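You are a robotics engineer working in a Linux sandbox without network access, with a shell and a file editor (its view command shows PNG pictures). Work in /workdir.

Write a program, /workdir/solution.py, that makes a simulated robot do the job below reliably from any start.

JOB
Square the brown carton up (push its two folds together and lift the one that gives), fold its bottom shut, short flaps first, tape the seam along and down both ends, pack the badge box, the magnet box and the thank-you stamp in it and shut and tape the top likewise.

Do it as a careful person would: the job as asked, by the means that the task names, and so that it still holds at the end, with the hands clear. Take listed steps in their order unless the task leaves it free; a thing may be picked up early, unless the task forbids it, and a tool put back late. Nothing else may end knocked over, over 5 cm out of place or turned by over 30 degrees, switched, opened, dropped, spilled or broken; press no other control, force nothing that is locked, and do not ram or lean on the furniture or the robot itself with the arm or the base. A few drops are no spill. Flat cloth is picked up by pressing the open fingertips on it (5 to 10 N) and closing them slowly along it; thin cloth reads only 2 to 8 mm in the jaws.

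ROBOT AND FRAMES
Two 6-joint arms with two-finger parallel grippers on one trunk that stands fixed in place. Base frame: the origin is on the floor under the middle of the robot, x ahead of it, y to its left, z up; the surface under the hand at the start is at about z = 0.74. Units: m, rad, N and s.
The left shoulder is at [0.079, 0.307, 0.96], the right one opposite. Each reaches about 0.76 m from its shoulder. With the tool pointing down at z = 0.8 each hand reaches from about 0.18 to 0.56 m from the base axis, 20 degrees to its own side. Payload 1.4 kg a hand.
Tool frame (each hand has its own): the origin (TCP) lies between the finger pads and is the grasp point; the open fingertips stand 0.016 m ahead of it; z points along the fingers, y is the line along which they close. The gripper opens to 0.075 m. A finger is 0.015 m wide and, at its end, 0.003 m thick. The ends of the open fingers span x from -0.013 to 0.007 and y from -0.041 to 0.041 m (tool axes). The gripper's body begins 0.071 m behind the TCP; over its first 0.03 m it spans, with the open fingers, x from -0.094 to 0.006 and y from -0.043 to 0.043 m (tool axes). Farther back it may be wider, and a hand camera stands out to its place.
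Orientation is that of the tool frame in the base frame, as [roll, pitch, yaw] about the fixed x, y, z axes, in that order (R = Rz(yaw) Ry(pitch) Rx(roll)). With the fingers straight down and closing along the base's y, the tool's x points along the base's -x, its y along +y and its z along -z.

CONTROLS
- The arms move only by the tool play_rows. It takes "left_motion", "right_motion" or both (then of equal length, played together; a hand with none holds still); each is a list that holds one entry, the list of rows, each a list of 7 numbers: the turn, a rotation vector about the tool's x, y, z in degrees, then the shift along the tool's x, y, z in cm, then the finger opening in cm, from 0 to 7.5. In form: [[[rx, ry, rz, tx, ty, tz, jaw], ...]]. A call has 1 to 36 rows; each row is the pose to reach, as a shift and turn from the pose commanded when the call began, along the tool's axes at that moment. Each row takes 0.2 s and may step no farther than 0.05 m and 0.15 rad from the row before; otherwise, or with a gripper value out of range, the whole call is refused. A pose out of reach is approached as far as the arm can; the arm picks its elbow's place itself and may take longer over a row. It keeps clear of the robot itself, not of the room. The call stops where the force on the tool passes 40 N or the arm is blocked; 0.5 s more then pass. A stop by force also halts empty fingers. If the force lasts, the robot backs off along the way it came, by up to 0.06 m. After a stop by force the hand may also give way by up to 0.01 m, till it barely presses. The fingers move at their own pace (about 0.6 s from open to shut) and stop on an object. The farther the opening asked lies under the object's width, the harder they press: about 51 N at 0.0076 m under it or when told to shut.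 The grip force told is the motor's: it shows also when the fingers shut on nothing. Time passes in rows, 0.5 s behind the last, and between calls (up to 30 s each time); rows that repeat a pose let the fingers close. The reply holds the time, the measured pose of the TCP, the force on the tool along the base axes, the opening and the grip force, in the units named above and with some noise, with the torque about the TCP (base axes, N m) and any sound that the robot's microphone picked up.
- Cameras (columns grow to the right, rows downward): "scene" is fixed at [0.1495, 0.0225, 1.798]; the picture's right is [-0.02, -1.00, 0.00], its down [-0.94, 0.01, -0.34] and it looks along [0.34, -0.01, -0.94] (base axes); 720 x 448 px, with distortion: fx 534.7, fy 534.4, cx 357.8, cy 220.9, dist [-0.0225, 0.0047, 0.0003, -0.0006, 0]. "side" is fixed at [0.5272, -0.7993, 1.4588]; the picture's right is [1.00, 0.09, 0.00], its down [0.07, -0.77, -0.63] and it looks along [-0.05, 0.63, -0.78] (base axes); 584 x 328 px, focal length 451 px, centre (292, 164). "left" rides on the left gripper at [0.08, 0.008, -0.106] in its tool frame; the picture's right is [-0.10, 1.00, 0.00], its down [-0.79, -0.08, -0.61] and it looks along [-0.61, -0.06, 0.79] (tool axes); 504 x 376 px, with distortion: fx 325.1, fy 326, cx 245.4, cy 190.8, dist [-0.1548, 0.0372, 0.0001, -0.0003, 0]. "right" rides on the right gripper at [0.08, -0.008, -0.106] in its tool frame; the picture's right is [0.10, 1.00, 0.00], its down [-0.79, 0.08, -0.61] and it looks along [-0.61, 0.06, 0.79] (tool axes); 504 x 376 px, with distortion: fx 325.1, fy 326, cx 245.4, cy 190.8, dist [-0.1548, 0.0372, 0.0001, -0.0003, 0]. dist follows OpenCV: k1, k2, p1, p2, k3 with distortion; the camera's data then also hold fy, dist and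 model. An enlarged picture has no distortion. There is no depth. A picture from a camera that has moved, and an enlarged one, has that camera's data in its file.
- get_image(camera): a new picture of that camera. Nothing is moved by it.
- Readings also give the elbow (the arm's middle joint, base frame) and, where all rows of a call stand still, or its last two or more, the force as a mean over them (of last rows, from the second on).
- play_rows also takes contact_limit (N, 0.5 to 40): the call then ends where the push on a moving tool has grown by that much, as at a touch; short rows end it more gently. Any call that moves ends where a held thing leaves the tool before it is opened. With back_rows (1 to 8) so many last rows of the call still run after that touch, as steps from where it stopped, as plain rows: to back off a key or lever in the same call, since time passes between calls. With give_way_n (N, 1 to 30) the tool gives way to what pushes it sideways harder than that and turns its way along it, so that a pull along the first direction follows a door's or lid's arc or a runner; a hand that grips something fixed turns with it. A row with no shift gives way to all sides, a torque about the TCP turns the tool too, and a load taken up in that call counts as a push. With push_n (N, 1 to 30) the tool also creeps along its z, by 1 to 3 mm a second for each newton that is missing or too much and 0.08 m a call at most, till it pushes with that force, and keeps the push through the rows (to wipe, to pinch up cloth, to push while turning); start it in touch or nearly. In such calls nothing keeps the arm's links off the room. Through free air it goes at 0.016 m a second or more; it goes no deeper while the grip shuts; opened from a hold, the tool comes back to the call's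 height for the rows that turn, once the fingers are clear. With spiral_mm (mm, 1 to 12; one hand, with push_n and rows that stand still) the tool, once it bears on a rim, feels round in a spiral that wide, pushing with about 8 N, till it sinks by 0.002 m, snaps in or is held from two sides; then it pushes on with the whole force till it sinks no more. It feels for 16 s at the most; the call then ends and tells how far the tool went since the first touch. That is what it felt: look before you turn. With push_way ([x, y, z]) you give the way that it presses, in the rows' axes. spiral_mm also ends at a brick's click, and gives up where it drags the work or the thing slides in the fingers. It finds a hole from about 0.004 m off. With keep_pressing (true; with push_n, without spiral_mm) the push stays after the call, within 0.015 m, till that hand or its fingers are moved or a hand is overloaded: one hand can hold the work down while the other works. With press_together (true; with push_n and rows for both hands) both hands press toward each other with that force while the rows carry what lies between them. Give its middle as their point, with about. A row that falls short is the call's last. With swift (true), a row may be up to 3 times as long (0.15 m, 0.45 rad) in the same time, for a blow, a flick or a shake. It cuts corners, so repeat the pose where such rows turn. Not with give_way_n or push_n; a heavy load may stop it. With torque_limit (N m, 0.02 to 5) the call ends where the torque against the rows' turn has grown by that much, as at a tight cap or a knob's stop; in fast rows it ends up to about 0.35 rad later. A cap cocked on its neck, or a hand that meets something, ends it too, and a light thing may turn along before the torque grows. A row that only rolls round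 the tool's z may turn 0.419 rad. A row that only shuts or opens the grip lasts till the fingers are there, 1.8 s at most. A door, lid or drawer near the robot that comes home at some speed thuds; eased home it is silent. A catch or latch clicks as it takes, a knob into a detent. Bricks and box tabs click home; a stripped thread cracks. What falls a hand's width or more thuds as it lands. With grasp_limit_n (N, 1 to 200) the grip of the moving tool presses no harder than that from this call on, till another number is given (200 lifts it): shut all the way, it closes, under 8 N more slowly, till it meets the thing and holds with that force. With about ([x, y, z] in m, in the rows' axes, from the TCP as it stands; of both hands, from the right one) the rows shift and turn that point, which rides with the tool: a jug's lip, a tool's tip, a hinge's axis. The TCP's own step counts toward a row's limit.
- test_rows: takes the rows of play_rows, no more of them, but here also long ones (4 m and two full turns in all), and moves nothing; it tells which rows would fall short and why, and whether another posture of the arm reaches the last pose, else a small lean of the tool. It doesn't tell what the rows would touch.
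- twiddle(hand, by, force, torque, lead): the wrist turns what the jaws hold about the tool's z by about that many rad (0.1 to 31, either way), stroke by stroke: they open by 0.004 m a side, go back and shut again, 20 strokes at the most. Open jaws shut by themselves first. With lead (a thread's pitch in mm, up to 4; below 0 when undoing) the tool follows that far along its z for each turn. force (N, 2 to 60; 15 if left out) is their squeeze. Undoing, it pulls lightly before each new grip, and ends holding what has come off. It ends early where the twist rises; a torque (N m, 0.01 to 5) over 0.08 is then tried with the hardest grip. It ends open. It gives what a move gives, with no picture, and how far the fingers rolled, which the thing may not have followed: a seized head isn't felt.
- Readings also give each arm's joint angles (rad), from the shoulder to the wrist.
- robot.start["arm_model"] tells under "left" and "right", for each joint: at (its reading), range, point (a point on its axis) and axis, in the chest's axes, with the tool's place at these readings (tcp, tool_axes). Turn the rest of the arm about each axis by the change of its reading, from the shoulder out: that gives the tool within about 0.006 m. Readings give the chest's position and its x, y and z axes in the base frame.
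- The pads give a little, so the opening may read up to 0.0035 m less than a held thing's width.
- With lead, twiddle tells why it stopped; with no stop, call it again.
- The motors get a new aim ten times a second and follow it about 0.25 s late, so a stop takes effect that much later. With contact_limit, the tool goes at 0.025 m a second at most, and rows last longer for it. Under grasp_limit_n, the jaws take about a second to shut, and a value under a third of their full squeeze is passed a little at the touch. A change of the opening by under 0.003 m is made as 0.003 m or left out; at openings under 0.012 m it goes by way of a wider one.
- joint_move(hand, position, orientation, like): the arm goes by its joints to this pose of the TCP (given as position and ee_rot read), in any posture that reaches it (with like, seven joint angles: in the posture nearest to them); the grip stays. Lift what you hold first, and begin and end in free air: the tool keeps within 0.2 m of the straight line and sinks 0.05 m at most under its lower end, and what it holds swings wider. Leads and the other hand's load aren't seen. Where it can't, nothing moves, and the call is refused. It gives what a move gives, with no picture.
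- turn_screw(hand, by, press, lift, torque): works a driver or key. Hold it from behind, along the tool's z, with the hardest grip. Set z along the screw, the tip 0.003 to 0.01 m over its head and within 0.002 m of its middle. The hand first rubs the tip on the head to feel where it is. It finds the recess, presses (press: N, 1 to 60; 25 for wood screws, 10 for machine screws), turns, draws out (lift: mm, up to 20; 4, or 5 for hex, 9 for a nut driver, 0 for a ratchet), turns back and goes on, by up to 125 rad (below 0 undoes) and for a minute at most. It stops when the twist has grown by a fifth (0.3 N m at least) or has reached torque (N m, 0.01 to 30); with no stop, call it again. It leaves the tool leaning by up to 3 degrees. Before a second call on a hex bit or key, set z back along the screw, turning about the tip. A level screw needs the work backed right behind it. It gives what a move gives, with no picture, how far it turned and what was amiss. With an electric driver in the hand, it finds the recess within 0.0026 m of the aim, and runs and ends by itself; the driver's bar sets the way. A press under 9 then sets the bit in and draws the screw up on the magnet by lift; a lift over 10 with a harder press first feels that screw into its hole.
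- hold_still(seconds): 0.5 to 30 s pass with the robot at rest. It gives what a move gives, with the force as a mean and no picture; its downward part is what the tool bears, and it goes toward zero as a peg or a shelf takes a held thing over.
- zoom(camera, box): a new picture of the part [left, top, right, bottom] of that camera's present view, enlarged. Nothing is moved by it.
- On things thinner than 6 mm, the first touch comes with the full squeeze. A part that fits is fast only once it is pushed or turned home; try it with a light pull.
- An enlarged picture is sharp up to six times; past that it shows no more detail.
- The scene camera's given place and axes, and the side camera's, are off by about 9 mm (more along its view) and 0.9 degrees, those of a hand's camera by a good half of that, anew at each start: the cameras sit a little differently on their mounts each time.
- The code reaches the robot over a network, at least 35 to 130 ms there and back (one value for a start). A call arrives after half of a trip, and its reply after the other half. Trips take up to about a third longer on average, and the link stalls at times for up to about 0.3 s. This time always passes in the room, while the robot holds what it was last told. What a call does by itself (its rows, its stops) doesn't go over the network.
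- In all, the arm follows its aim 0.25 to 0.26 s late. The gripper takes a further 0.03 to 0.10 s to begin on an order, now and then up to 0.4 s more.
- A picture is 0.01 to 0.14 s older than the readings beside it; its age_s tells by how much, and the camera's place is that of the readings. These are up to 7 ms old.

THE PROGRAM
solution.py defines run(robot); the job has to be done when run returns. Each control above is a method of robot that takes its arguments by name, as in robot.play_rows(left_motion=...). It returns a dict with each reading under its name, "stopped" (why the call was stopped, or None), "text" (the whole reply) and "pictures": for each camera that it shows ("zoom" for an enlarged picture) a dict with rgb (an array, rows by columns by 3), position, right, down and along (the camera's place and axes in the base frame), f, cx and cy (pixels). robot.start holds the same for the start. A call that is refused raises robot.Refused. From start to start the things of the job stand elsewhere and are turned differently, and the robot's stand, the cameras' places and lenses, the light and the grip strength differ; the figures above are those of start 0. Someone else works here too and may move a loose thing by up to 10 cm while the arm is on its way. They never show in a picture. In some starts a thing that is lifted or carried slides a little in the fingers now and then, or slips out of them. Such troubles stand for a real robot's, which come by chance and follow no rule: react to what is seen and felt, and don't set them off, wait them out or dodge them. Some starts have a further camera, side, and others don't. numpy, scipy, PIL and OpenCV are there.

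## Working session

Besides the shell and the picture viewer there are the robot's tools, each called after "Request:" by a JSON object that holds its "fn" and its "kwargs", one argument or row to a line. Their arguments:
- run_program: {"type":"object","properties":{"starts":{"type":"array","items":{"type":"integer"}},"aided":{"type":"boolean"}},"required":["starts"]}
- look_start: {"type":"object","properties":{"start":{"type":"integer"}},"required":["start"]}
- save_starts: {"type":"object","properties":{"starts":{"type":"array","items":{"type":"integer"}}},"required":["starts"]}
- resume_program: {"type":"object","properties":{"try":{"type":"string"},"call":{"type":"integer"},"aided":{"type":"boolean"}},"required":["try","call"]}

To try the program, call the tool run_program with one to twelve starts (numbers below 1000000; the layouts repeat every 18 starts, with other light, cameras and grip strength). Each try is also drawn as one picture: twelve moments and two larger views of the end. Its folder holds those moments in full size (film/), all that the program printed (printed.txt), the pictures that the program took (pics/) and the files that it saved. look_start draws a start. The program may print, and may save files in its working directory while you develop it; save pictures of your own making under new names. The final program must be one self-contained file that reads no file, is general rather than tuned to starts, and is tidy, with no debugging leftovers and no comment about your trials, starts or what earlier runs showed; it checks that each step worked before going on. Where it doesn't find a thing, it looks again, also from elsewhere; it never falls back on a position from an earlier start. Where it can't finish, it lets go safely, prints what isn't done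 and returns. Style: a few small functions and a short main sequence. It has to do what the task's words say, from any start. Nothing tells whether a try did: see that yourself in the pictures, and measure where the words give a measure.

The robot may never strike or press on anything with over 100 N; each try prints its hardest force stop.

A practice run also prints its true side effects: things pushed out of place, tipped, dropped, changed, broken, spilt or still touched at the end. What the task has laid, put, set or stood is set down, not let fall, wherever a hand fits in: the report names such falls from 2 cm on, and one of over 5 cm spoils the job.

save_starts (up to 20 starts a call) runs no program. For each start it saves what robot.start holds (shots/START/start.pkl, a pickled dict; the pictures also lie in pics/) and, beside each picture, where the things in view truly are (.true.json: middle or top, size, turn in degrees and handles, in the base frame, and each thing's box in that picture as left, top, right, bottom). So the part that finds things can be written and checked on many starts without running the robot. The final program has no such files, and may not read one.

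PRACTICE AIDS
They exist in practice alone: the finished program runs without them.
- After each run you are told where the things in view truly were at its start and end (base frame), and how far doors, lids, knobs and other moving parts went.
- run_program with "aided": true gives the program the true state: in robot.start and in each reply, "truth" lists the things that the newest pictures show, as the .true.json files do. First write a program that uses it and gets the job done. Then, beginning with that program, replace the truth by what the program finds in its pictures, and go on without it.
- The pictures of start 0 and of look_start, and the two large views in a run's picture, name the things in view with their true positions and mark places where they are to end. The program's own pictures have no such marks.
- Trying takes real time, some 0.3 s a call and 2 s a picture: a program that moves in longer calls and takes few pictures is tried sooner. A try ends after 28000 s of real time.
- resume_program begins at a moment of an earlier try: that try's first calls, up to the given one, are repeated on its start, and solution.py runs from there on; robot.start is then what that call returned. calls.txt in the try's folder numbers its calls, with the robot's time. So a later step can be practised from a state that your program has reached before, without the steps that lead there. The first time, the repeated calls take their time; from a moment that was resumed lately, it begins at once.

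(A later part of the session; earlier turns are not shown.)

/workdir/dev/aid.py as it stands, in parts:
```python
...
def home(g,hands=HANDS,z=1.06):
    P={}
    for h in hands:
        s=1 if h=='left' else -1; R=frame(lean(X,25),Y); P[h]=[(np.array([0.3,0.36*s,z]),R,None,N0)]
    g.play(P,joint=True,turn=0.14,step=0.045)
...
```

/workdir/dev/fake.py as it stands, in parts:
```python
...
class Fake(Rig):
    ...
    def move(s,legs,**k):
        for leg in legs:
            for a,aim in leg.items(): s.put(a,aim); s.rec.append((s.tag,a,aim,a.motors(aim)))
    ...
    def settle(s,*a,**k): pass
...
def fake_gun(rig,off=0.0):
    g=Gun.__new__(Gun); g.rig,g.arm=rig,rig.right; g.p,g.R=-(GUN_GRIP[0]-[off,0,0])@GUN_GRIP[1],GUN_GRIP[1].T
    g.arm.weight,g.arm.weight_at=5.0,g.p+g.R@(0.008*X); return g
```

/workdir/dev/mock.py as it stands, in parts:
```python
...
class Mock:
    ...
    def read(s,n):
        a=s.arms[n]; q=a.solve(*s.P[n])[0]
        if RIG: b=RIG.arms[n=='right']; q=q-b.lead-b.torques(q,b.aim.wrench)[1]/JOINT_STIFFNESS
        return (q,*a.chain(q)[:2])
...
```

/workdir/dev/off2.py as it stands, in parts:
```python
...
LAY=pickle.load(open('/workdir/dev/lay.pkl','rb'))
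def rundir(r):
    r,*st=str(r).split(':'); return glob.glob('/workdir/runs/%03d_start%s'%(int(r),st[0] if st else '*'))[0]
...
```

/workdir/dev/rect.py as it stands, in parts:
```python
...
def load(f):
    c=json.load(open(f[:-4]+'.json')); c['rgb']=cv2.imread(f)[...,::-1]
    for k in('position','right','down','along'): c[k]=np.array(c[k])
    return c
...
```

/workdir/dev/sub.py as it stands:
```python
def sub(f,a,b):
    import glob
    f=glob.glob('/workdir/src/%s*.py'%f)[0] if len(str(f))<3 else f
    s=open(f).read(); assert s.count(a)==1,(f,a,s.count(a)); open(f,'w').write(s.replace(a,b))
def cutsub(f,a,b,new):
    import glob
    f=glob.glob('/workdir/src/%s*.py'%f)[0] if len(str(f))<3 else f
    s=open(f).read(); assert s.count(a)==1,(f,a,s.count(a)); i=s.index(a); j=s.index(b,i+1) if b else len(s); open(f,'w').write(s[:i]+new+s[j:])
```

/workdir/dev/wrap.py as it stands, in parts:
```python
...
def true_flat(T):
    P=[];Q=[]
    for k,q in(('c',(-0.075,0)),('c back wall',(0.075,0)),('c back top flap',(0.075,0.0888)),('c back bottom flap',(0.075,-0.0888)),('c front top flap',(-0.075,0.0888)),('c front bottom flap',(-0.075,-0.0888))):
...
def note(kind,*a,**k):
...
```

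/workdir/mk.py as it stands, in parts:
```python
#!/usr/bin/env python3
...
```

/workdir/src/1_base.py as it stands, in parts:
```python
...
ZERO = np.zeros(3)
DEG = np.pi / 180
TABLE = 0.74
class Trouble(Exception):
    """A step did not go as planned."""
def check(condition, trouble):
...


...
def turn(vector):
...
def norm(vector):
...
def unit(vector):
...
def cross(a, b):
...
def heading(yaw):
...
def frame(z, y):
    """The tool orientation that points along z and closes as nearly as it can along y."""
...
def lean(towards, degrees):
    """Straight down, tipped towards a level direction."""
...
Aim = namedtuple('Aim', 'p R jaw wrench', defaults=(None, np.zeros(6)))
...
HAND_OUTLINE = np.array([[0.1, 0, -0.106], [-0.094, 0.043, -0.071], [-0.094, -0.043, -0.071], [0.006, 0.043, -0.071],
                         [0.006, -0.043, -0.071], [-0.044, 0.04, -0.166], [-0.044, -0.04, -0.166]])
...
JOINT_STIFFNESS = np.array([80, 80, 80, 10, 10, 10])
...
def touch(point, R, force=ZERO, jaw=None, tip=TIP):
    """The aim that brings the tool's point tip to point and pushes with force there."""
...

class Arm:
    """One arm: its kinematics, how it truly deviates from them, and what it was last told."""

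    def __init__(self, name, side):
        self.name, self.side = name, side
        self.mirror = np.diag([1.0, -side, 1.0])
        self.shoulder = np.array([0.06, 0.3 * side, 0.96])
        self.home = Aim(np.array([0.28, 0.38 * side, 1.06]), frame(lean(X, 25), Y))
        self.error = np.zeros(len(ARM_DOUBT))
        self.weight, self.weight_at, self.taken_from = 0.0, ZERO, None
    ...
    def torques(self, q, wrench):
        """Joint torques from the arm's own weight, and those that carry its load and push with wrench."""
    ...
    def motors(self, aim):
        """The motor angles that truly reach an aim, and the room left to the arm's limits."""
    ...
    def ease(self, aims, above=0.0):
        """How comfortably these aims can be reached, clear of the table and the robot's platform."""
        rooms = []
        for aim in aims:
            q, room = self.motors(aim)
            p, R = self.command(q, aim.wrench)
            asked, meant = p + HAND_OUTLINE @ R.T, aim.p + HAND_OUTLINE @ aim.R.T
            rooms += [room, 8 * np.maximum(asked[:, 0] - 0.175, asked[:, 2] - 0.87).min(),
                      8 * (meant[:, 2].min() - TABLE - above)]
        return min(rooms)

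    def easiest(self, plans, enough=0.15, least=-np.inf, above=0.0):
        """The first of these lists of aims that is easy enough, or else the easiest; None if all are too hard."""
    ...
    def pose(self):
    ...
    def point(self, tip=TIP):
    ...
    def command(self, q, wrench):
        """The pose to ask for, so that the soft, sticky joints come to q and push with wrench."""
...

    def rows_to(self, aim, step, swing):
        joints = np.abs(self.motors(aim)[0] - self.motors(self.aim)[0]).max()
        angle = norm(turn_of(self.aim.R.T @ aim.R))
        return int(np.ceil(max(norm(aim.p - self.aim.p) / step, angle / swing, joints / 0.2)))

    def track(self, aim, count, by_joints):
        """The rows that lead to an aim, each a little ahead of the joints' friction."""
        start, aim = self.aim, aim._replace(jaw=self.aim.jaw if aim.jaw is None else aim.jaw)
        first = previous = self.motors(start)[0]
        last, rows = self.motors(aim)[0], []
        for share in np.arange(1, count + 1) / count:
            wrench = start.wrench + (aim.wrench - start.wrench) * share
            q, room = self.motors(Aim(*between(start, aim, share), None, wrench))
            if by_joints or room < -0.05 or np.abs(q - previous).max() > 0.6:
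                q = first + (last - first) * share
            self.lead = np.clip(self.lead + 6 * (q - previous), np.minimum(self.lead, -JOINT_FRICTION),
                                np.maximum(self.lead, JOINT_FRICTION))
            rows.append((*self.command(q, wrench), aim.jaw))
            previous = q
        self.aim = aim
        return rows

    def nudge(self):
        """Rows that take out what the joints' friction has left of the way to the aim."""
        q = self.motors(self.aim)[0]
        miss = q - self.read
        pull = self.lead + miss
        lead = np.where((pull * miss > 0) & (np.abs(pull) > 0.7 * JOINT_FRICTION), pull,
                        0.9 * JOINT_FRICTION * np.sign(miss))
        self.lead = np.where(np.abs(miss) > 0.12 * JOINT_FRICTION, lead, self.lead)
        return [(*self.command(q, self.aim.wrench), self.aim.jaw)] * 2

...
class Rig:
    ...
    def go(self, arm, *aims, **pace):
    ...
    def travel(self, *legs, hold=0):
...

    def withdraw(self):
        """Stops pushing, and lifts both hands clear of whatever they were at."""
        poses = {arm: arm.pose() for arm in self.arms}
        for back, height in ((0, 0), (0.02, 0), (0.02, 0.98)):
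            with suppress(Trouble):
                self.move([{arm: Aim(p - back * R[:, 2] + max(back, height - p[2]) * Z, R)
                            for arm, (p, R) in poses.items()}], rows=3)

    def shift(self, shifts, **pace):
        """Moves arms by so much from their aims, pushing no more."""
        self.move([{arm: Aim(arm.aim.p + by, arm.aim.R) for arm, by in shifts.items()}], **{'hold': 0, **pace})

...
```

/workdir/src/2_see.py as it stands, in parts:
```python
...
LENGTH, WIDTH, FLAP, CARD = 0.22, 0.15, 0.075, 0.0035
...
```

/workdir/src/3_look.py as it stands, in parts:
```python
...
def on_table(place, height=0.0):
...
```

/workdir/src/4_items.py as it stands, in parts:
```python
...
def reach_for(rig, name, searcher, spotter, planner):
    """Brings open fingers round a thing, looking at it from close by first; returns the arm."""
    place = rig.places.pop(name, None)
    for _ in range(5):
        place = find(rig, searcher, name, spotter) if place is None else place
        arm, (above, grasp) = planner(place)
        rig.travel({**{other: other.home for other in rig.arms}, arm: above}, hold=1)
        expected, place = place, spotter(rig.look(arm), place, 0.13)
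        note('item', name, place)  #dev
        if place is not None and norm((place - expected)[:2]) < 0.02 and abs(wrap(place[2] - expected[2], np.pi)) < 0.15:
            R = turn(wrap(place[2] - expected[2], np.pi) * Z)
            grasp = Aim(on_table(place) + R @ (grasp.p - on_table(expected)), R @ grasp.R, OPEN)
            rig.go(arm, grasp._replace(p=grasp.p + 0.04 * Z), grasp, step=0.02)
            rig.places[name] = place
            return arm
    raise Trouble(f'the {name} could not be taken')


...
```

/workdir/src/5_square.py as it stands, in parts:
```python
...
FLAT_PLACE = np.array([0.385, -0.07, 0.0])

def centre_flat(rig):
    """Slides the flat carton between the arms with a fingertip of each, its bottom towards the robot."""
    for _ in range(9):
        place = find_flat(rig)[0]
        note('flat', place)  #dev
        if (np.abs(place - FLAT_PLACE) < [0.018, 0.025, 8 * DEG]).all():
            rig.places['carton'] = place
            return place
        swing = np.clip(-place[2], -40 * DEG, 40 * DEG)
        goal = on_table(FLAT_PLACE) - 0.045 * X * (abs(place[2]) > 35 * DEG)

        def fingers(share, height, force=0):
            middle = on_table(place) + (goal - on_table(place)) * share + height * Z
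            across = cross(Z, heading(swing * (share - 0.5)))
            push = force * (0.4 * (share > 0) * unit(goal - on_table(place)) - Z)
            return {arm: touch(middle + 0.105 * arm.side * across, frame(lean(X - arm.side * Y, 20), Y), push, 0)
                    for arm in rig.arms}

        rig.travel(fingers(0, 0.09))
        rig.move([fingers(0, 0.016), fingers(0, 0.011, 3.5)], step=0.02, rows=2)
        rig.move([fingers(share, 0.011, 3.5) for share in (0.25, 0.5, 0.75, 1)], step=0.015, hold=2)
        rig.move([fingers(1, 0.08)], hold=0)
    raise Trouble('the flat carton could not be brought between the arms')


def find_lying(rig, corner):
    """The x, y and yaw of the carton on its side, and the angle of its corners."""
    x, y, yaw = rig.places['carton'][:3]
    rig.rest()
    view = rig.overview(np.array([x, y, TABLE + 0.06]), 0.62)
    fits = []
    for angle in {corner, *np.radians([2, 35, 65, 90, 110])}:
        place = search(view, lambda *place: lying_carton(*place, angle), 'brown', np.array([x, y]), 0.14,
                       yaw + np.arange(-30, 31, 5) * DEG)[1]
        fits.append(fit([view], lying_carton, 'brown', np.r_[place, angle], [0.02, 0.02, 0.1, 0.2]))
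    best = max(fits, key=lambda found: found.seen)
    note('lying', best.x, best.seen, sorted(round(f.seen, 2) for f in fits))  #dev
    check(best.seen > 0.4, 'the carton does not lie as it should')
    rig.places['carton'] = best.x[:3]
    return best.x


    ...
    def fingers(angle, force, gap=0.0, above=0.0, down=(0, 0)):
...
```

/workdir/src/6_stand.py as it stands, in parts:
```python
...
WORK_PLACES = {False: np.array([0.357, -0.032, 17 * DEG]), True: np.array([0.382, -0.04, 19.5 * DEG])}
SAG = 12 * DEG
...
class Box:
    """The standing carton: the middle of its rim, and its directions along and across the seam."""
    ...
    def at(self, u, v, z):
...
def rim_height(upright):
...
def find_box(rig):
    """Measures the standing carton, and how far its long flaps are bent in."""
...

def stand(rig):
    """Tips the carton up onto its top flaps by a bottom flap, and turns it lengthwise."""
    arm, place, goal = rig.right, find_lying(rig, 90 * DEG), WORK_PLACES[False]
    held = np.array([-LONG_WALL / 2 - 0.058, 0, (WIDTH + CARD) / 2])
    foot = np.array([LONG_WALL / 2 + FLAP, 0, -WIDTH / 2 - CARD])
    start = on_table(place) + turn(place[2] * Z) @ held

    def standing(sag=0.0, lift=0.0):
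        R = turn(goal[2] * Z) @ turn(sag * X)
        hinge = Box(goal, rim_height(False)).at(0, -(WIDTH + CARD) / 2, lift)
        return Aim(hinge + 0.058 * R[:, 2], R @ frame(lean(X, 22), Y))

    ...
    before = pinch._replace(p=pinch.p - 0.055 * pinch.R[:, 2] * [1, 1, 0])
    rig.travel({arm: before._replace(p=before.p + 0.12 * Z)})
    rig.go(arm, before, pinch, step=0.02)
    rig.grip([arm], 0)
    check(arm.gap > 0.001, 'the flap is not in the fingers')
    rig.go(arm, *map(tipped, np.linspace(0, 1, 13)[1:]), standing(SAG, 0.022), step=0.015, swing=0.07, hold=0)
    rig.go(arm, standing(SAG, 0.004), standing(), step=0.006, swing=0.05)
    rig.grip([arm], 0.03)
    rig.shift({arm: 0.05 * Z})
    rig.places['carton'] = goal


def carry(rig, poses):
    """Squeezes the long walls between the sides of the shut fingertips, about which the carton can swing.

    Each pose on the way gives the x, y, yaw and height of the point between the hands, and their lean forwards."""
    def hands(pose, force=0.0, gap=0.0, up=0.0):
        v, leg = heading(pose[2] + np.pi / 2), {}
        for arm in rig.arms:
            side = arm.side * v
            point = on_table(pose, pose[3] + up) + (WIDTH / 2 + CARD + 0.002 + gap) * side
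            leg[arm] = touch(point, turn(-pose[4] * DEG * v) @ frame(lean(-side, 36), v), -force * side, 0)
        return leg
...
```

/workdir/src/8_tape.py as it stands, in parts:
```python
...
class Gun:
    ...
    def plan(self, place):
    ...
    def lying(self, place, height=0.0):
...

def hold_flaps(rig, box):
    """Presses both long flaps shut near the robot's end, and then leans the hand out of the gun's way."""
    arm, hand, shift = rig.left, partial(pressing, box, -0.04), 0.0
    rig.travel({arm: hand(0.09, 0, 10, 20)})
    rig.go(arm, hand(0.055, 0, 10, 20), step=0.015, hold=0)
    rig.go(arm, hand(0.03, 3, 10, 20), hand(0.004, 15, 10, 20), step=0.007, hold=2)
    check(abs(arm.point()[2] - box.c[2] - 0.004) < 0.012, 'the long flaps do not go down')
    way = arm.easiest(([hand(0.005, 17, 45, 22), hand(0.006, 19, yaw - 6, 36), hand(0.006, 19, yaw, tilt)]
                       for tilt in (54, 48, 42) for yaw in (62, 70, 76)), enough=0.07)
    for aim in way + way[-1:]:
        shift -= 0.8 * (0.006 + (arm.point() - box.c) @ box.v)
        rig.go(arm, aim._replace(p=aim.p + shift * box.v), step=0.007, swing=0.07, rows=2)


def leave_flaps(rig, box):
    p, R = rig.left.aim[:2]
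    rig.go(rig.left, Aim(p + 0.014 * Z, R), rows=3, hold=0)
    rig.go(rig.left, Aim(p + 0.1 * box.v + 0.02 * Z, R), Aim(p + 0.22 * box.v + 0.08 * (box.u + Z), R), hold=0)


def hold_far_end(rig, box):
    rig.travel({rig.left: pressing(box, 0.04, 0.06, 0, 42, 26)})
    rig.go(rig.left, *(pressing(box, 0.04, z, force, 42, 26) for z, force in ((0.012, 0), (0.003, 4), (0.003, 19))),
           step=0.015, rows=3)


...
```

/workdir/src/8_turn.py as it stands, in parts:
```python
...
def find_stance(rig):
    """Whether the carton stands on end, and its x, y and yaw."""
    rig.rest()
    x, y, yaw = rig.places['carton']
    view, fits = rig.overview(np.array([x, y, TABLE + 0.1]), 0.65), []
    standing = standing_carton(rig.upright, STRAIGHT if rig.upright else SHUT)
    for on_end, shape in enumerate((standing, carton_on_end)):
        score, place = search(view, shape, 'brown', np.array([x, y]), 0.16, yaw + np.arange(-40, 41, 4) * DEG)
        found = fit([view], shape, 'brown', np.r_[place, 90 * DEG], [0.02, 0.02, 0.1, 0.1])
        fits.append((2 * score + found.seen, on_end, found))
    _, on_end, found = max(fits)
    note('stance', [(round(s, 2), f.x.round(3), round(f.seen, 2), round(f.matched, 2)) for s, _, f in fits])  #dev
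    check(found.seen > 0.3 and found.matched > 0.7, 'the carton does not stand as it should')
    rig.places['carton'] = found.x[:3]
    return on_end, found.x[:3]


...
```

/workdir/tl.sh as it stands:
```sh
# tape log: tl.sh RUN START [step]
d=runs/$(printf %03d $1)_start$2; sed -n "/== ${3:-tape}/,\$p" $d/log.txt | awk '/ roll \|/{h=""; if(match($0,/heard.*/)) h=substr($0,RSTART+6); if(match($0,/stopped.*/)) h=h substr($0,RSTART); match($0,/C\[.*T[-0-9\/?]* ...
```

```bash
cd /workdir && cat dev/fake.py; cat > /tmp/a.py <<'E'
exec(open('/workdir/dev/off2.py').read())
def rigof(r,step):
    d,state,name=pickle.loads(pickle.load(open(rundir(r)+'/snaps.pkl','rb'))[step][1]); A=Arm('left',1),Arm('right',-1)
    for a,st in zip(A,state['arms']): a.__dict__.update(st); a.aim=Aim(*a.aim)
    return A,state
for s in (8,9,10,12,13):
    (L,Rr),st=rigof(f'98:{s}','stand'); goal=WORK_PLACES[False]
    def standing(sag=0.0, lift=0.0):
        R = turn(goal[2] * Z) @ turn(sag * X)
        hinge = Box(goal, rim_height(False)).at(0, -(WIDTH + CARD) / 2, lift)
        return Aim(hinge + 0.058 * R[:, 2], R @ frame(lean(X, 22), Y))
    print(s,[ (np.round(Rr.motors(a)[0]/DEG),round(Rr.motors(a)[1],2)) for a in (standing(SAG,0.022),standing())],np.round(L.error[:6]/DEG,1),np.round(Rr.error[:6]/DEG,1))
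E
python3 /tmp/a.py; c(){ sed 's/ el-*[0-9]*//; s/ W[0-9]* B/ B/; s/out of reach, approached as far as the arm can//; s/(the readings are.*//' | cut -c1-${1:-230}; }; for s in 8 10 12 9; do echo $s; grep -E "hold_flaps|leave_flaps|s measure|== tape" runs/098_start$s/log.txt | head -26 | sed 's/|r.*C\[/C[/' | c 130; done
```

```text
exec(open('dev/off2.py').read())
def note(*a,**k): pass
class Fake(Rig):
    def __init__(s,up=False):
        s.left,s.right=s.arms=Arm('left',1),Arm('right',-1); s.rec=[]; s.upright=up; s.short_flaps=0; s.places={}; s.heard=[]
        for a in s.arms: s.put(a,a.home); a.gap=0.022
    def put(s,a,aim): a.aim=aim; a.read=a.motors(aim)[0]
    def move(s,legs,**k):
        for leg in legs:
            for a,aim in leg.items(): s.put(a,aim); s.rec.append((s.tag,a,aim,a.motors(aim)))
    tag=''
    def grip(s,*a,**k): pass
    def settle(s,*a,**k): pass
    def overview(s,*a): return None
def fake_gun(rig,off=0.0):
    g=Gun.__new__(Gun); g.rig,g.arm=rig,rig.right; g.p,g.R=-(GUN_GRIP[0]-[off,0,0])@GUN_GRIP[1],GUN_GRIP[1].T
    g.arm.weight,g.arm.weight_at=5.0,g.p+g.R@(0.008*X); return g
8 [(array([24., 10., 91., 55., 82.,  8.]), np.float64(0.58)), (array([32., 12., 92., 54., 96., 11.]), np.float64(0.59))] [ 0.  -0.2  0.2  0.5  0.7 -2.2] [-0.3 -0.9  0.5 -0.2 -0.9  3.1]
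9 [(array([25.,  9., 93., 53., 81., 13.]), np.float64(0.6)), (array([32., 11., 93., 52., 94., 16.]), np.float64(0.62))] [ 0.  -0.5  0.9  0.4  0.9  1.1] [-0.4 -0.2  0.5  0.8  0.6 -1.6]
10 [(array([24.,  8., 92., 52., 81., 13.]), np.float64(0.62)), (array([31., 10., 93., 51., 95., 16.]), np.float64(0.64))] [ 0.  -0.4  1.3  1.2  0.5  0.5] [ 0.1  0.1  0.8  2.4 -0.2 -1.9]
12 [(array([24.,  9., 92., 56., 81., 11.]), np.float64(0.55)), (array([32., 11., 92., 55., 95., 14.]), np.float64(0.57))] [-0.1  0.3 -1.6  1.1  0.6  3.2] [ 0.1 -0.3  0.2 -1.1  0.6  0.1]
13 [(array([24.,  7., 94., 53., 80., 11.]), np.float64(0.61)), (array([32., 10., 94., 52., 94., 14.]), np.float64(0.62))] [ 0.5  0.2 -0.8 -0.6  3.7  1. ] [ 0.2 -0.1  0.8  1.1  2.   0.6]
8
== tape #206 320s C[356 -32 866] az18 B97/97/45/46 T0/0/1/1
#216 336s hold_flaps |l[318 -47 1005] e[0 -3 -2]1d F[-3 4 -3] g75 C[356 -32 866] az18 B97/97/45/46 T0/0/1/1
#217 337s hold_flaps |l[316 -42 967] e[-3 2 -5]1d F[2 -3 2] g75 C[356 -32 866] az18 B97/97/45/46 T0/0/1/1
#218 340s hold_flaps |l[314 -40 920] e[-4 4 0]1d F[1 -1 18] g74 C[355 -30 866] az17 B97/97/86/90 T0/0/2/0
#219 342s hold_flaps |l[327 -47 921] e[6 6 -1]3d F[3 -1 15] g75 C[355 -30 866] az17 B97/97/89/90 T0/0/1/1
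#220 344s hold_flaps |l[326 -45 920] e[4 8 -2]3d F[3 0 17] g75 C[354 -28 866] az17 B97/97/90/90 T0/0/3/-1
#221 346s hold_flaps |l[316 -48 918] e[-6 8 -4]2d F[0 -1 19] g75 C[355 -29 866] az17 B97/97/90/90 T0/0/2/0
#222 347s hold_flaps |l[322 -58 918] e[-1 1 -5]1d F[-1 2 19] g75 C[355 -29 866] az17 B97/97/90/90 T0/0/2/0
#224 351s measure |l[322 -58 918] e[-1 0 -5]1d F[-1 1 19] g75 C[355 -29 866] az17 B97/97/90/90 T0/0/2/0
#248 386s leave_flaps |l[321 -52 927] e[-2 6 -9]2d F[0 0 -2] g75 C[353 -29 866] az18 B97/97/90/90 T0/0/2/0
#249 389s leave_flaps |l[338 176 1001] e[2 0 -2]1d F[-1 0 -1] g75 C[353 -29 866] az18 B97/97/90/90 T0/0/2/0
== tape2 #415 666s C[380 -40 792] az19 B94/90/90/90 T99/96/41/44
#424 681s hold_flaps |l[338 -51 932] e[-5 2 -3]1d F[-2 4 -2] g74 C[380 -40 792] az19 B94/90/90/90 T99/96/41/44
#425 682s hold_flaps |l[341 -52 903] e[-3 1 3]0d F[1 -1 2] g74 C[380 -40 792] az19 B94/90/90/90 T99/96/41/44
#426 685s hold_flaps |l[339 -49 845] e[-4 4 -3]2d F[0 1 19] g74 C[380 -40 792] az19 B94/90/90/90 T99/96/85/90
#427 688s hold_flaps |l[345 -56 846] e[-1 6 -3]2d F[2 -1 17] g74 C[380 -40 792] az19 B94/90/90/90 T99/96/90/90
#428 690s hold_flaps |l[338 -50 845] e[-10 14 -5]4d F[0 0 19] g75 C[380 -40 792] az19 B94/90/90/90 T99/96/90/90
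#429 691s hold_flaps |l[338 -52 846] e[-12 20 -4]6d F[-3 2 24] g75 C[380 -40 792] az19 B94/90/90/90 T99/96/91/90
#430 692s hold_flaps |l[337 -55 842] e[-15 24 -7]7d F[-6 7 28] g75 C[380 -40 792] az19 B94/90/90/90 T102/96/91/90
#432 696s measure |l[337 -55 842] e[-15 24 -8]7d F[-6 8 28] g75 C[380 -40 792] az19 B94/90/90/90 T106/96/91/90
#456 730s leave_flaps |l[335 -51 840] e[-17 27 -23]8d F[-3 6 23] g75 C[380 -40 792] az19 B94/90/90/90 T108/96/91/90 left hand :row
#457 730s leave_flaps |l[336 -51 843] e[2 0 3]1d F[-1 4 9] g75 C[380 -40 792] az19 B94/90/90/90 T108/96/91/90
#488 785s hold_flaps |l[345 -63 932] e[-2 -2 -3]1d F[-3 2 -2] g74 C[384 -47 792] az20 B94/90/90/90 T102/96/91/90
#489 787s hold_flaps |l[344 -58 894] e[-3 2 -6]1d F[2 -4 1] g74 C[384 -47 792] az20 B94/90/90/90 T102/96/91/90
#490 789s hold_flaps |l[335 -50 846] e[-11 10 -3]4d F[-1 2 21] g74 C[384 -47 792] az20 B94/90/90/90 T102/96/91/90
#491 792s hold_flaps |l[354 -58 847] e[2 16 -2]3d F[1 2 16] g74 C[384 -47 792] az20 B94/90/90/90 T102/96/91/90
10
== tape #211 327s C[358 -35 866] az17 B97/97/45/46 T0/0/2/1
#221 343s hold_flaps |l[320 -48 1007] e[-1 -1 0]1d F[-3 3 -3] g75 C[358 -35 866] az17 B97/97/45/46 T0/0/2/1
#222 344s hold_flaps |l[318 -45 968] e[-3 2 -3]1d F[2 -4 1] g75 C[358 -35 866] az17 B97/97/45/46 T0/0/2/1
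#223 347s hold_flaps |l[316 -42 920] e[-5 5 0]1d F[2 -1 17] g74 C[357 -32 866] az17 B97/97/87/90 T0/0/2/1
#224 349s hold_flaps |l[331 -49 921] e[7 7 -1]3d F[2 -2 16] g75 C[357 -32 866] az17 B97/97/88/90 T0/0/2/1
#225 351s hold_flaps |l[330 -47 919] e[5 9 -3]4d F[3 -1 18] g75 C[355 -28 866] az17 B97/97/90/90 T0/0/5/-2
#226 353s hold_flaps |l[318 -51 917] e[-7 8 -5]2d F[0 0 18] g75 C[356 -31 866] az17 B97/97/90/90 T0/0/3/0
#227 354s hold_flaps |l[323 -60 916] e[-3 1 -6]2d F[0 1 19] g75 C[356 -31 866] az17 B97/97/90/90 T0/0/3/0
#229 358s measure |l[322 -61 916] e[-3 1 -6]2d F[-1 1 18] g75 C[356 -31 866] az17 B97/97/90/90 T0/0/3/0
#255 397s leave_flaps |l[326 -58 928] e[0 4 -8]2d F[0 0 -2] g75 C[354 -30 866] az17 B97/97/90/90 T0/0/2/0
#256 400s leave_flaps |l[344 176 1000] e[4 4 -2]1d F[-2 -1 -2] g75 C[354 -30 866] az17 B97/97/90/90 T0/0/2/0
== tape2 #428 694s C[379 -39 792] az18 B94/90/90/90 T96/99/44/45
#437 710s hold_flaps |l[337 -49 930] e[-4 2 -5]1d F[-2 3 -1] g75 C[379 -39 792] az18 B94/90/90/90 T96/99/44/45
#438 711s hold_flaps |l[338 -49 898] e[-3 2 -2]1d F[0 -1 1] g75 C[379 -39 792] az18 B94/90/90/90 T96/99/44/45
#439 714s hold_flaps |l[335 -49 845] e[-6 2 -3]2d F[-1 0 18] g74 C[379 -39 792] az18 B94/90/90/90 T96/99/86/90
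#440 716s hold_flaps |l[345 -54 846] e[1 5 -3]3d F[2 -2 16] g75 C[379 -39 792] az18 B94/90/90/90 T96/99/89/91
#441 719s hold_flaps |l[339 -50 845] e[-6 11 -5]4d F[1 -2 19] g75 C[379 -39 792] az18 B94/90/90/90 T96/99/90/91
#442 720s hold_flaps |l[338 -51 844] e[-9 15 -5]5d F[-2 2 21] g75 C[379 -39 792] az18 B94/90/90/90 T96/99/90/91
#443 722s hold_flaps |l[337 -54 842] e[-11 18 -7]7d F[-6 8 28] g75 C[379 -39 792] az18 B94/90/90/90 T96/99/90/91
#445 726s measure |l[337 -54 842] e[-11 18 -7]7d F[-6 8 28] g75 C[379 -39 792] az18 B94/90/90/90 T96/99/90/91
#469 761s leave_flaps |l[342 -62 855] e[-6 10 -8]4d F[1 0 -2] g75 C[379 -39 792] az18 B94/90/90/90 T97/102/90/91
#470 764s leave_flaps |l[358 162 932] e[4 1 1]1d F[0 -1 -2] g75 C[380 -39 792] az18 B94/90/90/90 T97/102/90/91
12
== tape #182 287s C[349 -25 866] az18 B96/94/44/46 T0/0/2/0
#198 310s hold_flaps |l[311 -37 1004] e[-2 0 -3]1d F[-3 3 -3] g75 C[349 -25 866] az18 B96/94/44/46 T0/0/2/0
#199 312s hold_flaps |l[311 -36 967] e[-2 1 -5]1d F[2 -3 2] g75 C[349 -25 866] az18 B96/94/44/46 T0/0/2/0
#200 314s hold_flaps |l[310 -37 919] e[-2 0 -2]0d F[1 -1 14] g74 C[348 -24 866] az17 B96/94/87/89 T0/0/2/0
#201 317s hold_flaps |l[292 -35 918] e[-21 7 -3]5d F[-4 -4 19] g75 C[348 -24 866] az17 B96/94/90/90 T0/0/2/0
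#202 318s hold_flaps |l[285 -34 916] e[-31 17 -6]7d F[-6 -2 25] g74 C[350 -28 866] az17 B96/94/90/89 T0/0/-1/3
#203 320s hold_flaps |l[312 -51 912] e[-9 14 -9]5d F[0 1 18] g75 C[356 -32 866] az17 B96/94/90/49 T0/0/-3/6
#204 322s hold_flaps |l[319 -48 916] e[-1 12 -6]4d F[0 -1 19] g75 C[356 -32 866] az17 B96/94/90/49 T0/0/-3/6
#206 325s measure |l[320 -47 916] e[-1 12 -6]4d F[0 -2 19] g75 C[356 -32 866] az17 B96/94/90/49 T0/0/-3/6
#226 356s leave_flaps |l[321 -48 928] e[1 11 -8]3d F[0 0 0] g75 C[355 -30 866] az17 B100/95/91/44 T0/0/-2/4
#227 359s leave_flaps |l[334 176 999] e[4 2 -4]1d F[-2 -1 -2] g75 C[355 -30 866] az17 B100/95/91/44 T0/0/-2/4
#278 444s hold_flaps |l[320 -44 1004] e[1 -4 -2]1d F[-3 3 -3] g75 C[357 -28 866] az17 B96/94/53/52 T0/0/-1/4
#279 445s hold_flaps |l[317 -38 966] e[-2 1 -6]1d F[1 -3 1] g75 C[357 -28 866] az17 B96/94/53/52 T0/0/-1/4
#280 448s hold_flaps |l[314 -37 918] e[-5 3 -3]1d F[1 -1 16] g74 C[356 -28 866] az17 B96/94/87/91 T0/0/0/4
#281 450s hold_flaps |l[324 -45 918] e[2 3 -3]3d F[2 -2 16] g75 C[354 -29 866] az17 B96/94/90/90 T0/0/0/4
#282 452s hold_flaps |l[315 -38 918] e[-6 9 -4]3d F[-1 -2 19] g75 C[353 -26 866] az17 B96/94/90/90 T0/0/2/2
#283 454s hold_flaps |l[317 -45 916] e[-7 10 -6]2d F[0 -1 18] g75 C[353 -28 866] az17 B96/94/90/90 T0/0/1/3
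#284 455s hold_flaps |l[323 -55 916] e[-2 2 -6]1d F[0 1 19] g75 C[353 -28 866] az17 B96/94/90/90 T0/0/1/3
#286 459s measure |l[323 -55 917] e[-1 1 -5]1d F[-1 1 17] g75 C[353 -28 866] az17 B96/94/90/90 T0/0/1/3
#317 503s leave_flaps |l[322 -55 931] e[-2 1 -5]1d F[0 0 -2] g75 C[353 -29 866] az17 B96/94/90/90 T0/0/0/4
#318 505s leave_flaps |l[338 178 996] e[2 1 -7]1d F[-2 -1 -2] g75 C[353 -29 866] az17 B96/94/90/90 T0/0/0/4
9
== tape #186 293s C[357 -28 866] az18 B97/97/45/46 T0/0/2/-1
#196 310s hold_flaps |l[316 -40 1005] e[-2 -1 -2]1d F[-3 4 -4] g75 C[357 -28 866] az18 B97/97/45/46 T0/0/2/-1
#197 311s hold_flaps |l[315 -37 966] e[-4 2 -5]1d F[2 -4 0] g75 C[357 -28 866] az18 B97/97/45/46 T0/0/2/-1
#198 313s hold_flaps |l[315 -38 919] e[-4 2 -1]1d F[1 -1 14] g74 C[357 -29 866] az18 B97/97/88/90 T0/0/2/0
#199 316s hold_flaps |l[329 -45 920] e[8 2 -1]3d F[2 -1 15] g75 C[357 -29 866] az18 B97/97/90/90 T0/0/1/0
#200 318s hold_flaps |l[322 -39 920] e[1 6 -3]3d F[1 -1 17] g75 C[356 -25 866] az18 B97/97/90/90 T0/0/4/-3
#201 319s hold_flaps |l[316 -42 918] e[-6 7 -4]2d F[1 0 18] g75 C[356 -28 866] az18 B97/97/90/90 T0/0/2/-1
#202 321s hold_flaps |l[322 -52 918] e[-1 0 -4]1d F[-1 1 18] g75 C[356 -28 866] az18 B97/97/90/90 T0/0/2/-1
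#204 325s measure |l[322 -52 918] e[-1 0 -4]1d F[-1 1 19] g75 C[356 -28 866] az18 B97/97/90/90 T0/0/2/-1
#234 367s leave_flaps |l[321 -46 928] e[-2 6 -8]2d F[0 -1 -2] g75 C[356 -29 866] az18 B97/97/90/90 T0/0/1/0
#235 370s leave_flaps |l[339 184 999] e[5 2 -4]2d F[-1 0 -3] g75 C[356 -29 866] az18 B97/97/90/90 T0/0/1/0
```

```bash
cd /workdir && cat >> dev/off2.py <<'E'
def rigof(r,step):
    d,state,name=pickle.loads(pickle.load(open(rundir(r)+'/snaps.pkl','rb'))[step][1]); A=Arm('left',1),Arm('right',-1)
    for a,st in zip(A,state['arms']): a.__dict__.update(st); a.aim=Aim(*a.aim)
    return A,state
E
cat > /tmp/a.py <<'E'
exec(open('/workdir/dev/off2.py').read())
for s,step in ((9,'tape'),(12,'tape'),(8,'tape2'),(10,'tape2')):
    (arm,Rr),st=rigof(f'98:{s}',step); box=Box(st['places']['carton'],rim_height(step=='tape2')); hand=partial(pressing, box, -0.04)
    plans={(tilt,yaw):[hand(0.005, 17, 45, 22), hand(0.006, 19, yaw - 6, 36), hand(0.006, 19, yaw, tilt)] for tilt in (54, 48, 42) for yaw in (62, 70, 76)}
    way=arm.easiest(plans.values(),enough=0.07); print(s,step,box.place,[k for k,v in plans.items() if v is way],round(arm.ease(way),3))
    for a in [hand(0.004, 15, 10, 20)]+way:
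        q=arm.motors(a)[0]; print('   ',np.round(q/DEG),np.round(arm.torques(q,a.wrench)[1]/JOINT_STIFFNESS/DEG), np.round(1000*(arm.command(q,a.wrench)[0]-a.p)))
E
python3 /tmp/a.py
```

```text
9 tape [ 0.357 -0.027  0.309] [(54, 62)] 0.211
    [ 55.  29.  76.  65. 107.  60.] [ 0.  4.  3.  2. -1. -0.] [-15.  20. -27.]
    [54. 23. 86. 51. 99. 24.] [ 0.  5.  4.  5. -1. -0.] [-24.  35. -37.]
    [ 55.  11. 107.  28.  99.  13.] [ 0.  5.  5. 12. -2.  0.] [-48.  66. -58.]
    [ 56.   0. 130.  -3.  98.   6.] [ 0.  5.  5. 19. -1.  0.] [-64.  92. -91.]
12 tape [ 0.351 -0.025  0.308] [(54, 62)] 0.208
    [ 56.  28.  78.  64. 107.  59.] [ 0.  4.  3.  2. -2.  0.] [-17.  23. -25.]
    [55. 21. 88. 51. 99. 22.] [ 0.  5.  4.  5. -1.  0.] [-26.  38. -35.]
    [ 56.   9. 109.  28.  99.  11.] [ 0.  5.  5. 12. -2.  0.] [-49.  69. -58.]
    [ 57.  -2. 133.  -3.  99.   4.] [ 0.  5.  5. 19. -2.  0.] [-65.  96. -91.]
8 tape2 [ 0.381 -0.04   0.333] [(48, 76)] 0.105
    [ 54.  38.  79.  53. 106.  64.] [ 0.  5.  3.  2. -1. -0.] [-21.  22. -31.]
    [53. 32. 90. 38. 98. 28.] [ 0.  5.  4.  5. -1. -0.] [-33.  38. -40.]
    [ 51.  21. 112.  11.  89.   3.] [ 0.  6.  5. 12.  0. -0.] [-58.  73. -62.]
    [ 50.  16. 127. -10.  84.  -2.] [ 0.  6.  5. 17.  1. -0.] [-72.  89. -80.]
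10 tape2 [ 0.379 -0.038  0.331] [(54, 76)] 0.129
    [ 53.  38.  79.  51. 107.  60.] [ 0.  5.  3.  3. -1. -0.] [-14.  19. -31.]
    [53. 32. 89. 37. 99. 24.] [ 0.  5.  4.  6. -1. -0.] [-25.  35. -40.]
    [ 51.  21. 111.  10.  89.  -0.] [ 0.  6.  5. 13.  0. -0.] [-50.  69. -62.]
    [ 49.  16. 132. -23.  83.  -5.] [ 0.  6.  5. 20.  1.  0.] [-67.  88. -90.]
```

```bash
cd /workdir && cat > /tmp/e.py <<'E'
exec(open('dev/sub.py').read())
T='/workdir/src/8_tape.py'; U='/workdir/src/8_turn.py'
sub(U,"found.matched > 0.7","found.matched > 0.5")
cutsub(T,"def hold_flaps(rig, box):","def hold_far_end",'''def hold_flaps(rig, box):
    """Presses both long flaps shut near the robot's end, and then leans the hand out of the gun's way."""
    arm, hand, shift = rig.left, partial(pressing, box, -0.04), ZERO
    rig.travel({arm: hand(0.09, 0, 10, 20)})
    rig.go(arm, hand(0.055, 0, 10, 20), step=0.015, hold=0)
    rig.go(arm, hand(0.03, 3, 10, 20), hand(0.004, 14, 10, 20), step=0.007, hold=2)
    check(abs(arm.point()[2] - box.c[2] - 0.004) < 0.012, 'the long flaps do not go down')
    ways = ([hand(0.005, *pose) for pose in ((14, 28, 21), (14, 45, 23), (14, 56, 32), (16, yaw, 41), (19, yaw, tilt))]
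            for yaw in (62, 68, 74) for tilt in (54, 48))
    for aim in arm.easiest(ways, enough=0.03):
        shift = np.clip(shift + 0.7 * (box.at(-0.04, -0.005, 0) - arm.point()), -0.012, 0.012) * [1, 1, 0]
        rig.go(arm, aim._replace(p=aim.p + shift), step=0.007, swing=0.07, rows=2)


def leave_flaps(rig, box):
    p, R = rig.left.pose()
    rig.go(rig.left, Aim(p + 0.006 * box.v + 0.016 * Z, R), rows=3, hold=0)
    rig.go(rig.left, Aim(p + 0.1 * box.v + 0.025 * Z, R), Aim(p + 0.22 * box.v + 0.08 * (box.u + Z), R), hold=0)


''')
cutsub(1,"    def withdraw(self):","    def shift(self",'''    def withdraw(self):
        """Stops pushing, and lifts the hands clear of whatever they were at."""
        poses = {arm: arm.pose() for arm in self.arms if norm(arm.aim.p - arm.home.p) > 0.01}
        height = max([0.02] + [0.98 - p[2] for p, _ in poses.values()])
        for back, up in ((0, 0), (0.02, 0.02), (0.02, height)) if poses else ():
            with suppress(Trouble):
                self.move([{arm: Aim(p - back * R[:, 2] + up * Z, R) for arm, (p, R) in poses.items()}], rows=3)

''')
sub(1,'''class Arm:
''','''def platform_room(p, R):
    """How far a hand is clear of the robot's platform, and the way that leads out of it."""
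    points = p + HAND_OUTLINE @ R.T
    rooms = np.column_stack([points[:, 0] - 0.173, np.abs(points[:, 1]) - 0.43, points[:, 2] - 0.869])
    tightest = rooms[rooms.max(1).argmin()]
    return tightest.max(), np.eye(3)[tightest.argmax()] * [1, np.sign(p[1]), 1]


class Arm:
''')
cutsub(1,"            p, R = self.command(q, aim.wrench)\n            asked","        return min(rooms)",'''            lowest = (aim.p + HAND_OUTLINE @ aim.R.T)[:, 2].min()
            rooms += [room, 8 * platform_room(*self.command(q, aim.wrench))[0], 8 * (lowest - TABLE - above)]
''')
sub(1,"""            rows.append((*self.command(q, wrench), aim.jaw))
""","""            rows.append(self.row(q, wrench, aim.jaw))
""")
sub(1,"return [(*self.command(q, self.aim.wrench), self.aim.jaw)] * 2","return [self.row(q, self.aim.wrench, self.aim.jaw)] * 2")
sub(1,'''    def rows_to(self''','''    def row(self, q, wrench, jaw):
        p, R = self.command(q, wrench)
        room, way_out = platform_room(p, R)
        return p - min(room, 0) * way_out, R, jaw

    def rows_to(self''')
cutsub(5,"        def fingers(share, height, force=0):","        rig.travel(fingers(0, 0.09))",'''        def fingers(share, height, force=0):
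            ahead = max(0.335 - place[0], 0) * heading(swing * share)
            middle = on_table(place) + (goal - on_table(place)) * share + ahead + height * Z
            across = cross(Z, heading(swing * (share - 0.5)))
            push = force * (0.4 * (share > 0) * unit(goal - on_table(place)) - Z)
            return {arm: touch(middle + 0.105 * arm.side * across, frame(lean(X - arm.side * Y, 20), Y + arm.side * X / 2),
                               push, 0) for arm in rig.arms}

''')
sub(4,"""            rig.go(arm, grasp._replace(p=grasp.p + 0.04 * Z), grasp, step=0.02)
""","""            rig.go(arm, grasp._replace(p=grasp.p + 0.035 * Z), step=0.02)
            rig.settle([arm], 0.003)
            rig.go(arm, grasp, step=0.012)
""")
cutsub(6,"def stand(rig):","    held = np",'''def tip_up(rig, place):
    """Tips the carton up onto its top flaps by a bottom flap, and turns it lengthwise."""
    arm, goal = rig.right, WORK_PLACES[False]
''')
sub(6,"""    rig.shift({arm: 0.05 * Z})
    rig.places['carton'] = goal
""","""    rig.shift({arm: 0.05 * Z})


def stand(rig):
    \"\"\"Stands the carton bottom up, unless it does so already.\"\"\"
    try:
        place = find_lying(rig, 90 * DEG)
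    except Trouble:
        place = None
    if place is not None:
        tip_up(rig, place)
    rig.places['carton'] = WORK_PLACES[False]
    find_box(rig)
""")
E
python3 /tmp/e.py; cat > /tmp/a.py <<'E'
exec(open('/workdir/dev/fake.py').read())
print(type(LAY), LAY[0] if not isinstance(LAY,dict) else list(LAY.items())[0])
E
python3 /tmp/a.py | cut -c1-600
```

```text
<class 'dict'> (0, {'badge box': {'name': 'badge box', 'centre': [0.318, 0.043, 0.755], 'size': [0.075, 0.05, 0.03], 'yaw': 7.0, 'tilt': 0, 'foot_top_z': [0.74, 0.77]}, 'c inside': {'name': 'brown carton inside', 'top': [0.403, -0.206, 0.818], 'size': [0.208, 0.138], 'yaw': -91.0}, 'magnet box': {'name': 'magnet box', 'centre': [0.606, -0.003, 0.757], 'size': [0.085, 0.045, 0.035], 'yaw': 60.0, 'tilt': 0, 'foot_top_z': [0.74, 0.775], 'box': [-24, 245, 38, 294]}, 'thank-you stamp': {'name': 'thank-you stamp', 'centre': [0.43, -0.009, 0.752], 'size': [0.06, 0.04, 0.025], 'yaw': -129.0, 'tilt': 0
```

```bash
cd /workdir && cat > /tmp/a.py <<'E'
exec(open('/workdir/dev/fake.py').read())
for k,T in LAY.items():
    place=true_flat(T); rig=Fake(); state=[place]
    def find_flat(rig):
        p=state[0].copy(); swing=np.clip(-p[2],-40*DEG,40*DEG); state[0]=np.r_[FLAT_PLACE[:2]-[0.045*(abs(p[2])>35*DEG),0],p[2]+swing]; return p,None
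    centre_flat(rig)
    r=[(round(min(m[1] for t,a,aim,m in rig.rec if a is arm),2),round(1000*min(platform_room(*a.command(m[0],aim.wrench))[0] for t,a,aim,m in rig.rec if a is arm))) for arm in rig.arms] if rig.rec else None
    g=T.get('teal tape gun'); gr=None
    if g:
        gun=fake_gun(rig); rig.right.weight=0; pl=np.r_[g['centre'][:2],g['yaw']*DEG]; gr=[(round(rig.right.motors(a)[1],2),round(1000*platform_room(a.p,a.R)[0])) for a in (*gun.plan(pl)[1],gun.lying(pl,0.15))]
    print(k,np.round(place*[1000,1000,1/DEG]),[(float(a),b) for a,b in r] if r else r,g and (g['centre'][:2],g['yaw']),gr and [(float(a),b) for a,b in gr])
E
python3 /tmp/a.py
```

```text
0 [ 446. -282.   -1.] [(-0.86, 89), (0.79, 93)] ([0.487, -0.532], -9.0) [(0.95, 80), (1.09, 121), (1.03, 121)]
1 [ 357. -202.    1.] [(0.82, 66), (0.74, 67)] ([0.479, -0.595], 20.0) [(0.68, 193), (0.95, 196), (0.47, 207)]
2 [ 362. -136.   -2.] [(0.94, 73), (0.73, 69)] None None
3 [ 403. -271.    3.] [(-0.12, 94), (0.86, 91)] ([0.329, -0.584], 15.0) [(0.55, 147), (0.74, 136), (0.57, 154)]
4 [ 415. -116.   18.] [(0.91, 102), (0.82, 74)] ([0.397, -0.436], 2.0) [(0.54, 32), (0.57, 32), (0.86, 79)]
5 [ 396. -296.  -27.] [(-0.8, 67), (0.86, 82)] ([0.556, -0.662], 19.0) [(-0.28, 257), (-0.37, 272), (-1.01, 272)]
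6 [ 388. -286.   -4.] [(-0.27, 88), (0.85, 94)] ([0.404, -0.586], 10.0) [(0.88, 156), (1.0, 147), (0.7, 147)]
7 [ 485. -156.  -18.] [(0.04, 70), (0.88, 104)] None None
8 [ 416. -121.   15.] [(0.9, 102), (0.83, 77)] ([0.378, -0.427], 25.0) [(0.79, 55), (0.72, 94), (0.79, 94)]
9 [ 321. -197.   10.] [(0.88, 35), (0.67, 54)] ([0.456, -0.505], 28.0) [(0.76, 136), (0.92, 176), (0.61, 180)]
10 [394. -15.  25.] [(0.99, 80), (0.79, 68)] ([0.409, -0.388], 14.0) [(0.58, 35), (0.59, 53), (0.88, 79)]
11 [ 307. -198.    3.] [(0.87, 42), (0.65, 47)] None None
12 [ 446. -217.   15.] [(0.26, 102), (0.83, 78)] ([0.445, -0.499], 24.0) [(0.83, 122), (0.98, 163), (0.7, 163)]
13 [ 507. -163.   -5.] [(-0.18, 82), (0.8, 91)] None None
14 [ 428. -277.  -22.] [(-0.83, 70), (0.85, 113)] None None
15 [ 338. -129.    6.] [(0.99, 42), (0.66, 53)] None None
16 [ 368. -333.   -2.] [(-0.8, 64), (0.8, 79)] ([0.385, -0.61], 9.0) [(0.82, 165), (0.98, 169), (0.65, 169)]
17 [ 355. -224.   79.] [(0.8, 29), (0.56, 15)] ([0.433, -0.545], -8.0) [(0.85, 97), (0.94, 105), (1.02, 105)]/workdir/src/1_base.py:40: RuntimeWarning: invalid value encountered in divide
  return np.asarray(vector, float) / norm(vector)
```

```bash
cd /workdir && cat > /tmp/e.py <<'E'
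exec(open('dev/sub.py').read())
cutsub(5,"def centre_flat(rig):","def find_lying",'''def slide_flat(rig, place):
    """Slides the flat carton towards its place with a fingertip of each hand."""
    swing = np.clip(-place[2], -40 * DEG, 40 * DEG)
    way = on_table(FLAT_PLACE) - 0.045 * X * (abs(place[2]) > 35 * DEG) - on_table(place)

    def finger(arm, tilt, share, height, force=0):
        middle = on_table(place, height) + way * share + max(0.335 - place[0], 0) * heading(swing * share)
        point = middle + 0.105 * arm.side * cross(Z, heading(swing * (share - 0.5)))
        push = force * (0.4 * (share > 0) * unit(way) - Z)
        return touch(point, frame(lean(X - arm.side * Y, tilt), Y + arm.side * X / 3), push, 0)

    def fingers(*state):
        return {arm: finger(arm, tilt, *state) for arm, tilt in tilts.items()}

    tilts = {arm: max((20, 28, 36, 44), key=lambda tilt: min(0.1, arm.ease([finger(arm, tilt, 0, 0.011, 3.5)])))
             for arm in rig.arms}
    rig.travel(fingers(0, 0.09))
    rig.move([fingers(0, 0.016), fingers(0, 0.011, 3.5)], step=0.02, rows=2)
    rig.move([fingers(share, 0.011, 3.5) for share in (0.25, 0.5, 0.75, 1)], step=0.015, hold=2)
    rig.move([fingers(1, 0.08)], hold=0)


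def centre_flat(rig):
    """Brings the flat carton between the arms, its bottom towards the robot."""
    for _ in range(9):
        place = rig.places['carton'] = find_flat(rig)[0]
        note('flat', place)  #dev
        if (np.abs(place - FLAT_PLACE) < [0.018, 0.025, 8 * DEG]).all():
            return place
        slide_flat(rig, place)
    raise Trouble('the flat carton could not be brought between the arms')


''')
E
python3 /tmp/e.py; sed -i 's/FLAT_PLACE\[:2\]-\[0.045/FLAT_PLACE[:2]+0.001-[0.045/' /tmp/a.py; python3 /tmp/a.py | cut -c1-60
```

```text
0 [ 446. -282.   -1.] [(-0.09, 74), (0.78, 88)] ([0.487, -0.
1 [ 357. -202.    1.] [(0.83, 61), (0.75, 62)] ([0.479, -0.5
2 [ 362. -136.   -2.] [(0.95, 68), (0.74, 64)] None None
3 [ 403. -271.    3.] [(-0.06, 89), (0.85, 86)] ([0.329, -0.
4 [ 415. -116.   18.] [(0.92, 97), (0.82, 68)] ([0.397, -0.4
5 [ 396. -296.  -27.] [(-0.03, 52), (0.85, 76)] ([0.556, -0.
6 [ 388. -286.   -4.] [(0.5, 74), (0.85, 88)] ([0.404, -0.58
7 [ 485. -156.  -18.] [(0.07, 64), (0.88, 98)] None None
8 [ 416. -121.   15.] [(0.9, 96), (0.83, 71)] ([0.378, -0.42
9 [ 321. -197.   10.] [(0.89, 30), (0.69, 49)] ([0.456, -0.5
10 [394. -15.  25.] [(0.99, 74), (0.8, 62)] ([0.409, -0.388]
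11 [ 307. -198.    3.] [(0.88, 36), (0.66, 42)] None None
12 [ 446. -217.   15.] [(0.31, 97), (0.84, 73)] ([0.445, -0.
13 [ 507. -163.   -5.] [(-0.16, 76), (0.79, 86)] None None
14 [ 428. -277.  -22.] [(-0.07, 56), (0.84, 107)] None None
15 [ 338. -129.    6.] [(1.0, 36), (0.67, 48)] None None
16 [ 368. -333.   -2.] [(-0.04, 66), (0.79, 71)] ([0.385, -0
17 [ 355. -224.   79.] [(0.82, 10), (0.56, 0)] ([0.433, -0.5
```

```bash
cd /workdir && cat > /tmp/b.py <<'E'
exec(open('/workdir/dev/fake.py').read())
for k in (0,5,13,14,16):
    place=true_flat(LAY[k]); rig=Fake(); slide_flat(rig,place)
    print(k,[(round(float(m[1]),2),int(np.degrees(np.arccos(-aim.R[2,2])))) for t,a,aim,m in rig.rec if a is rig.left], np.round(rig.rec[0][3][0]/DEG))
E
python3 /tmp/b.py
```

```text
0 [(-0.09, 27), (0.13, 27), (0.14, 27), (1.04, 27), (1.22, 27), (1.24, 27), (1.01, 27), (1.09, 27)] [50. 77. 13. 61. 92. 28.]
5 [(-0.03, 27), (0.19, 27), (0.2, 27), (1.07, 27), (1.26, 27), (1.16, 27), (0.93, 27), (1.01, 27)] [53. 76. 13. 61. 94. 31.]
13 [(-0.16, 19), (0.1, 19), (0.1, 19), (0.89, 19), (1.04, 19), (1.16, 19), (1.17, 19), (1.04, 19)] [36. 76. 13. 70. 87. 17.]
14 [(-0.07, 27), (0.16, 27), (0.17, 27), (1.06, 27), (1.24, 27), (1.18, 27), (0.94, 27), (1.02, 27)] [49. 77. 13. 61. 92. 28.]
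16 [(-0.04, 27), (0.19, 27), (0.2, 27), (1.07, 27), (1.24, 27), (1.2, 27), (1.0, 27), (1.08, 27)] [59. 76. 13. 62. 97. 36.]
```

```bash
cd /workdir && ./mk.py && cp -r src /tmp/src_099
```

```text
(no output)
```

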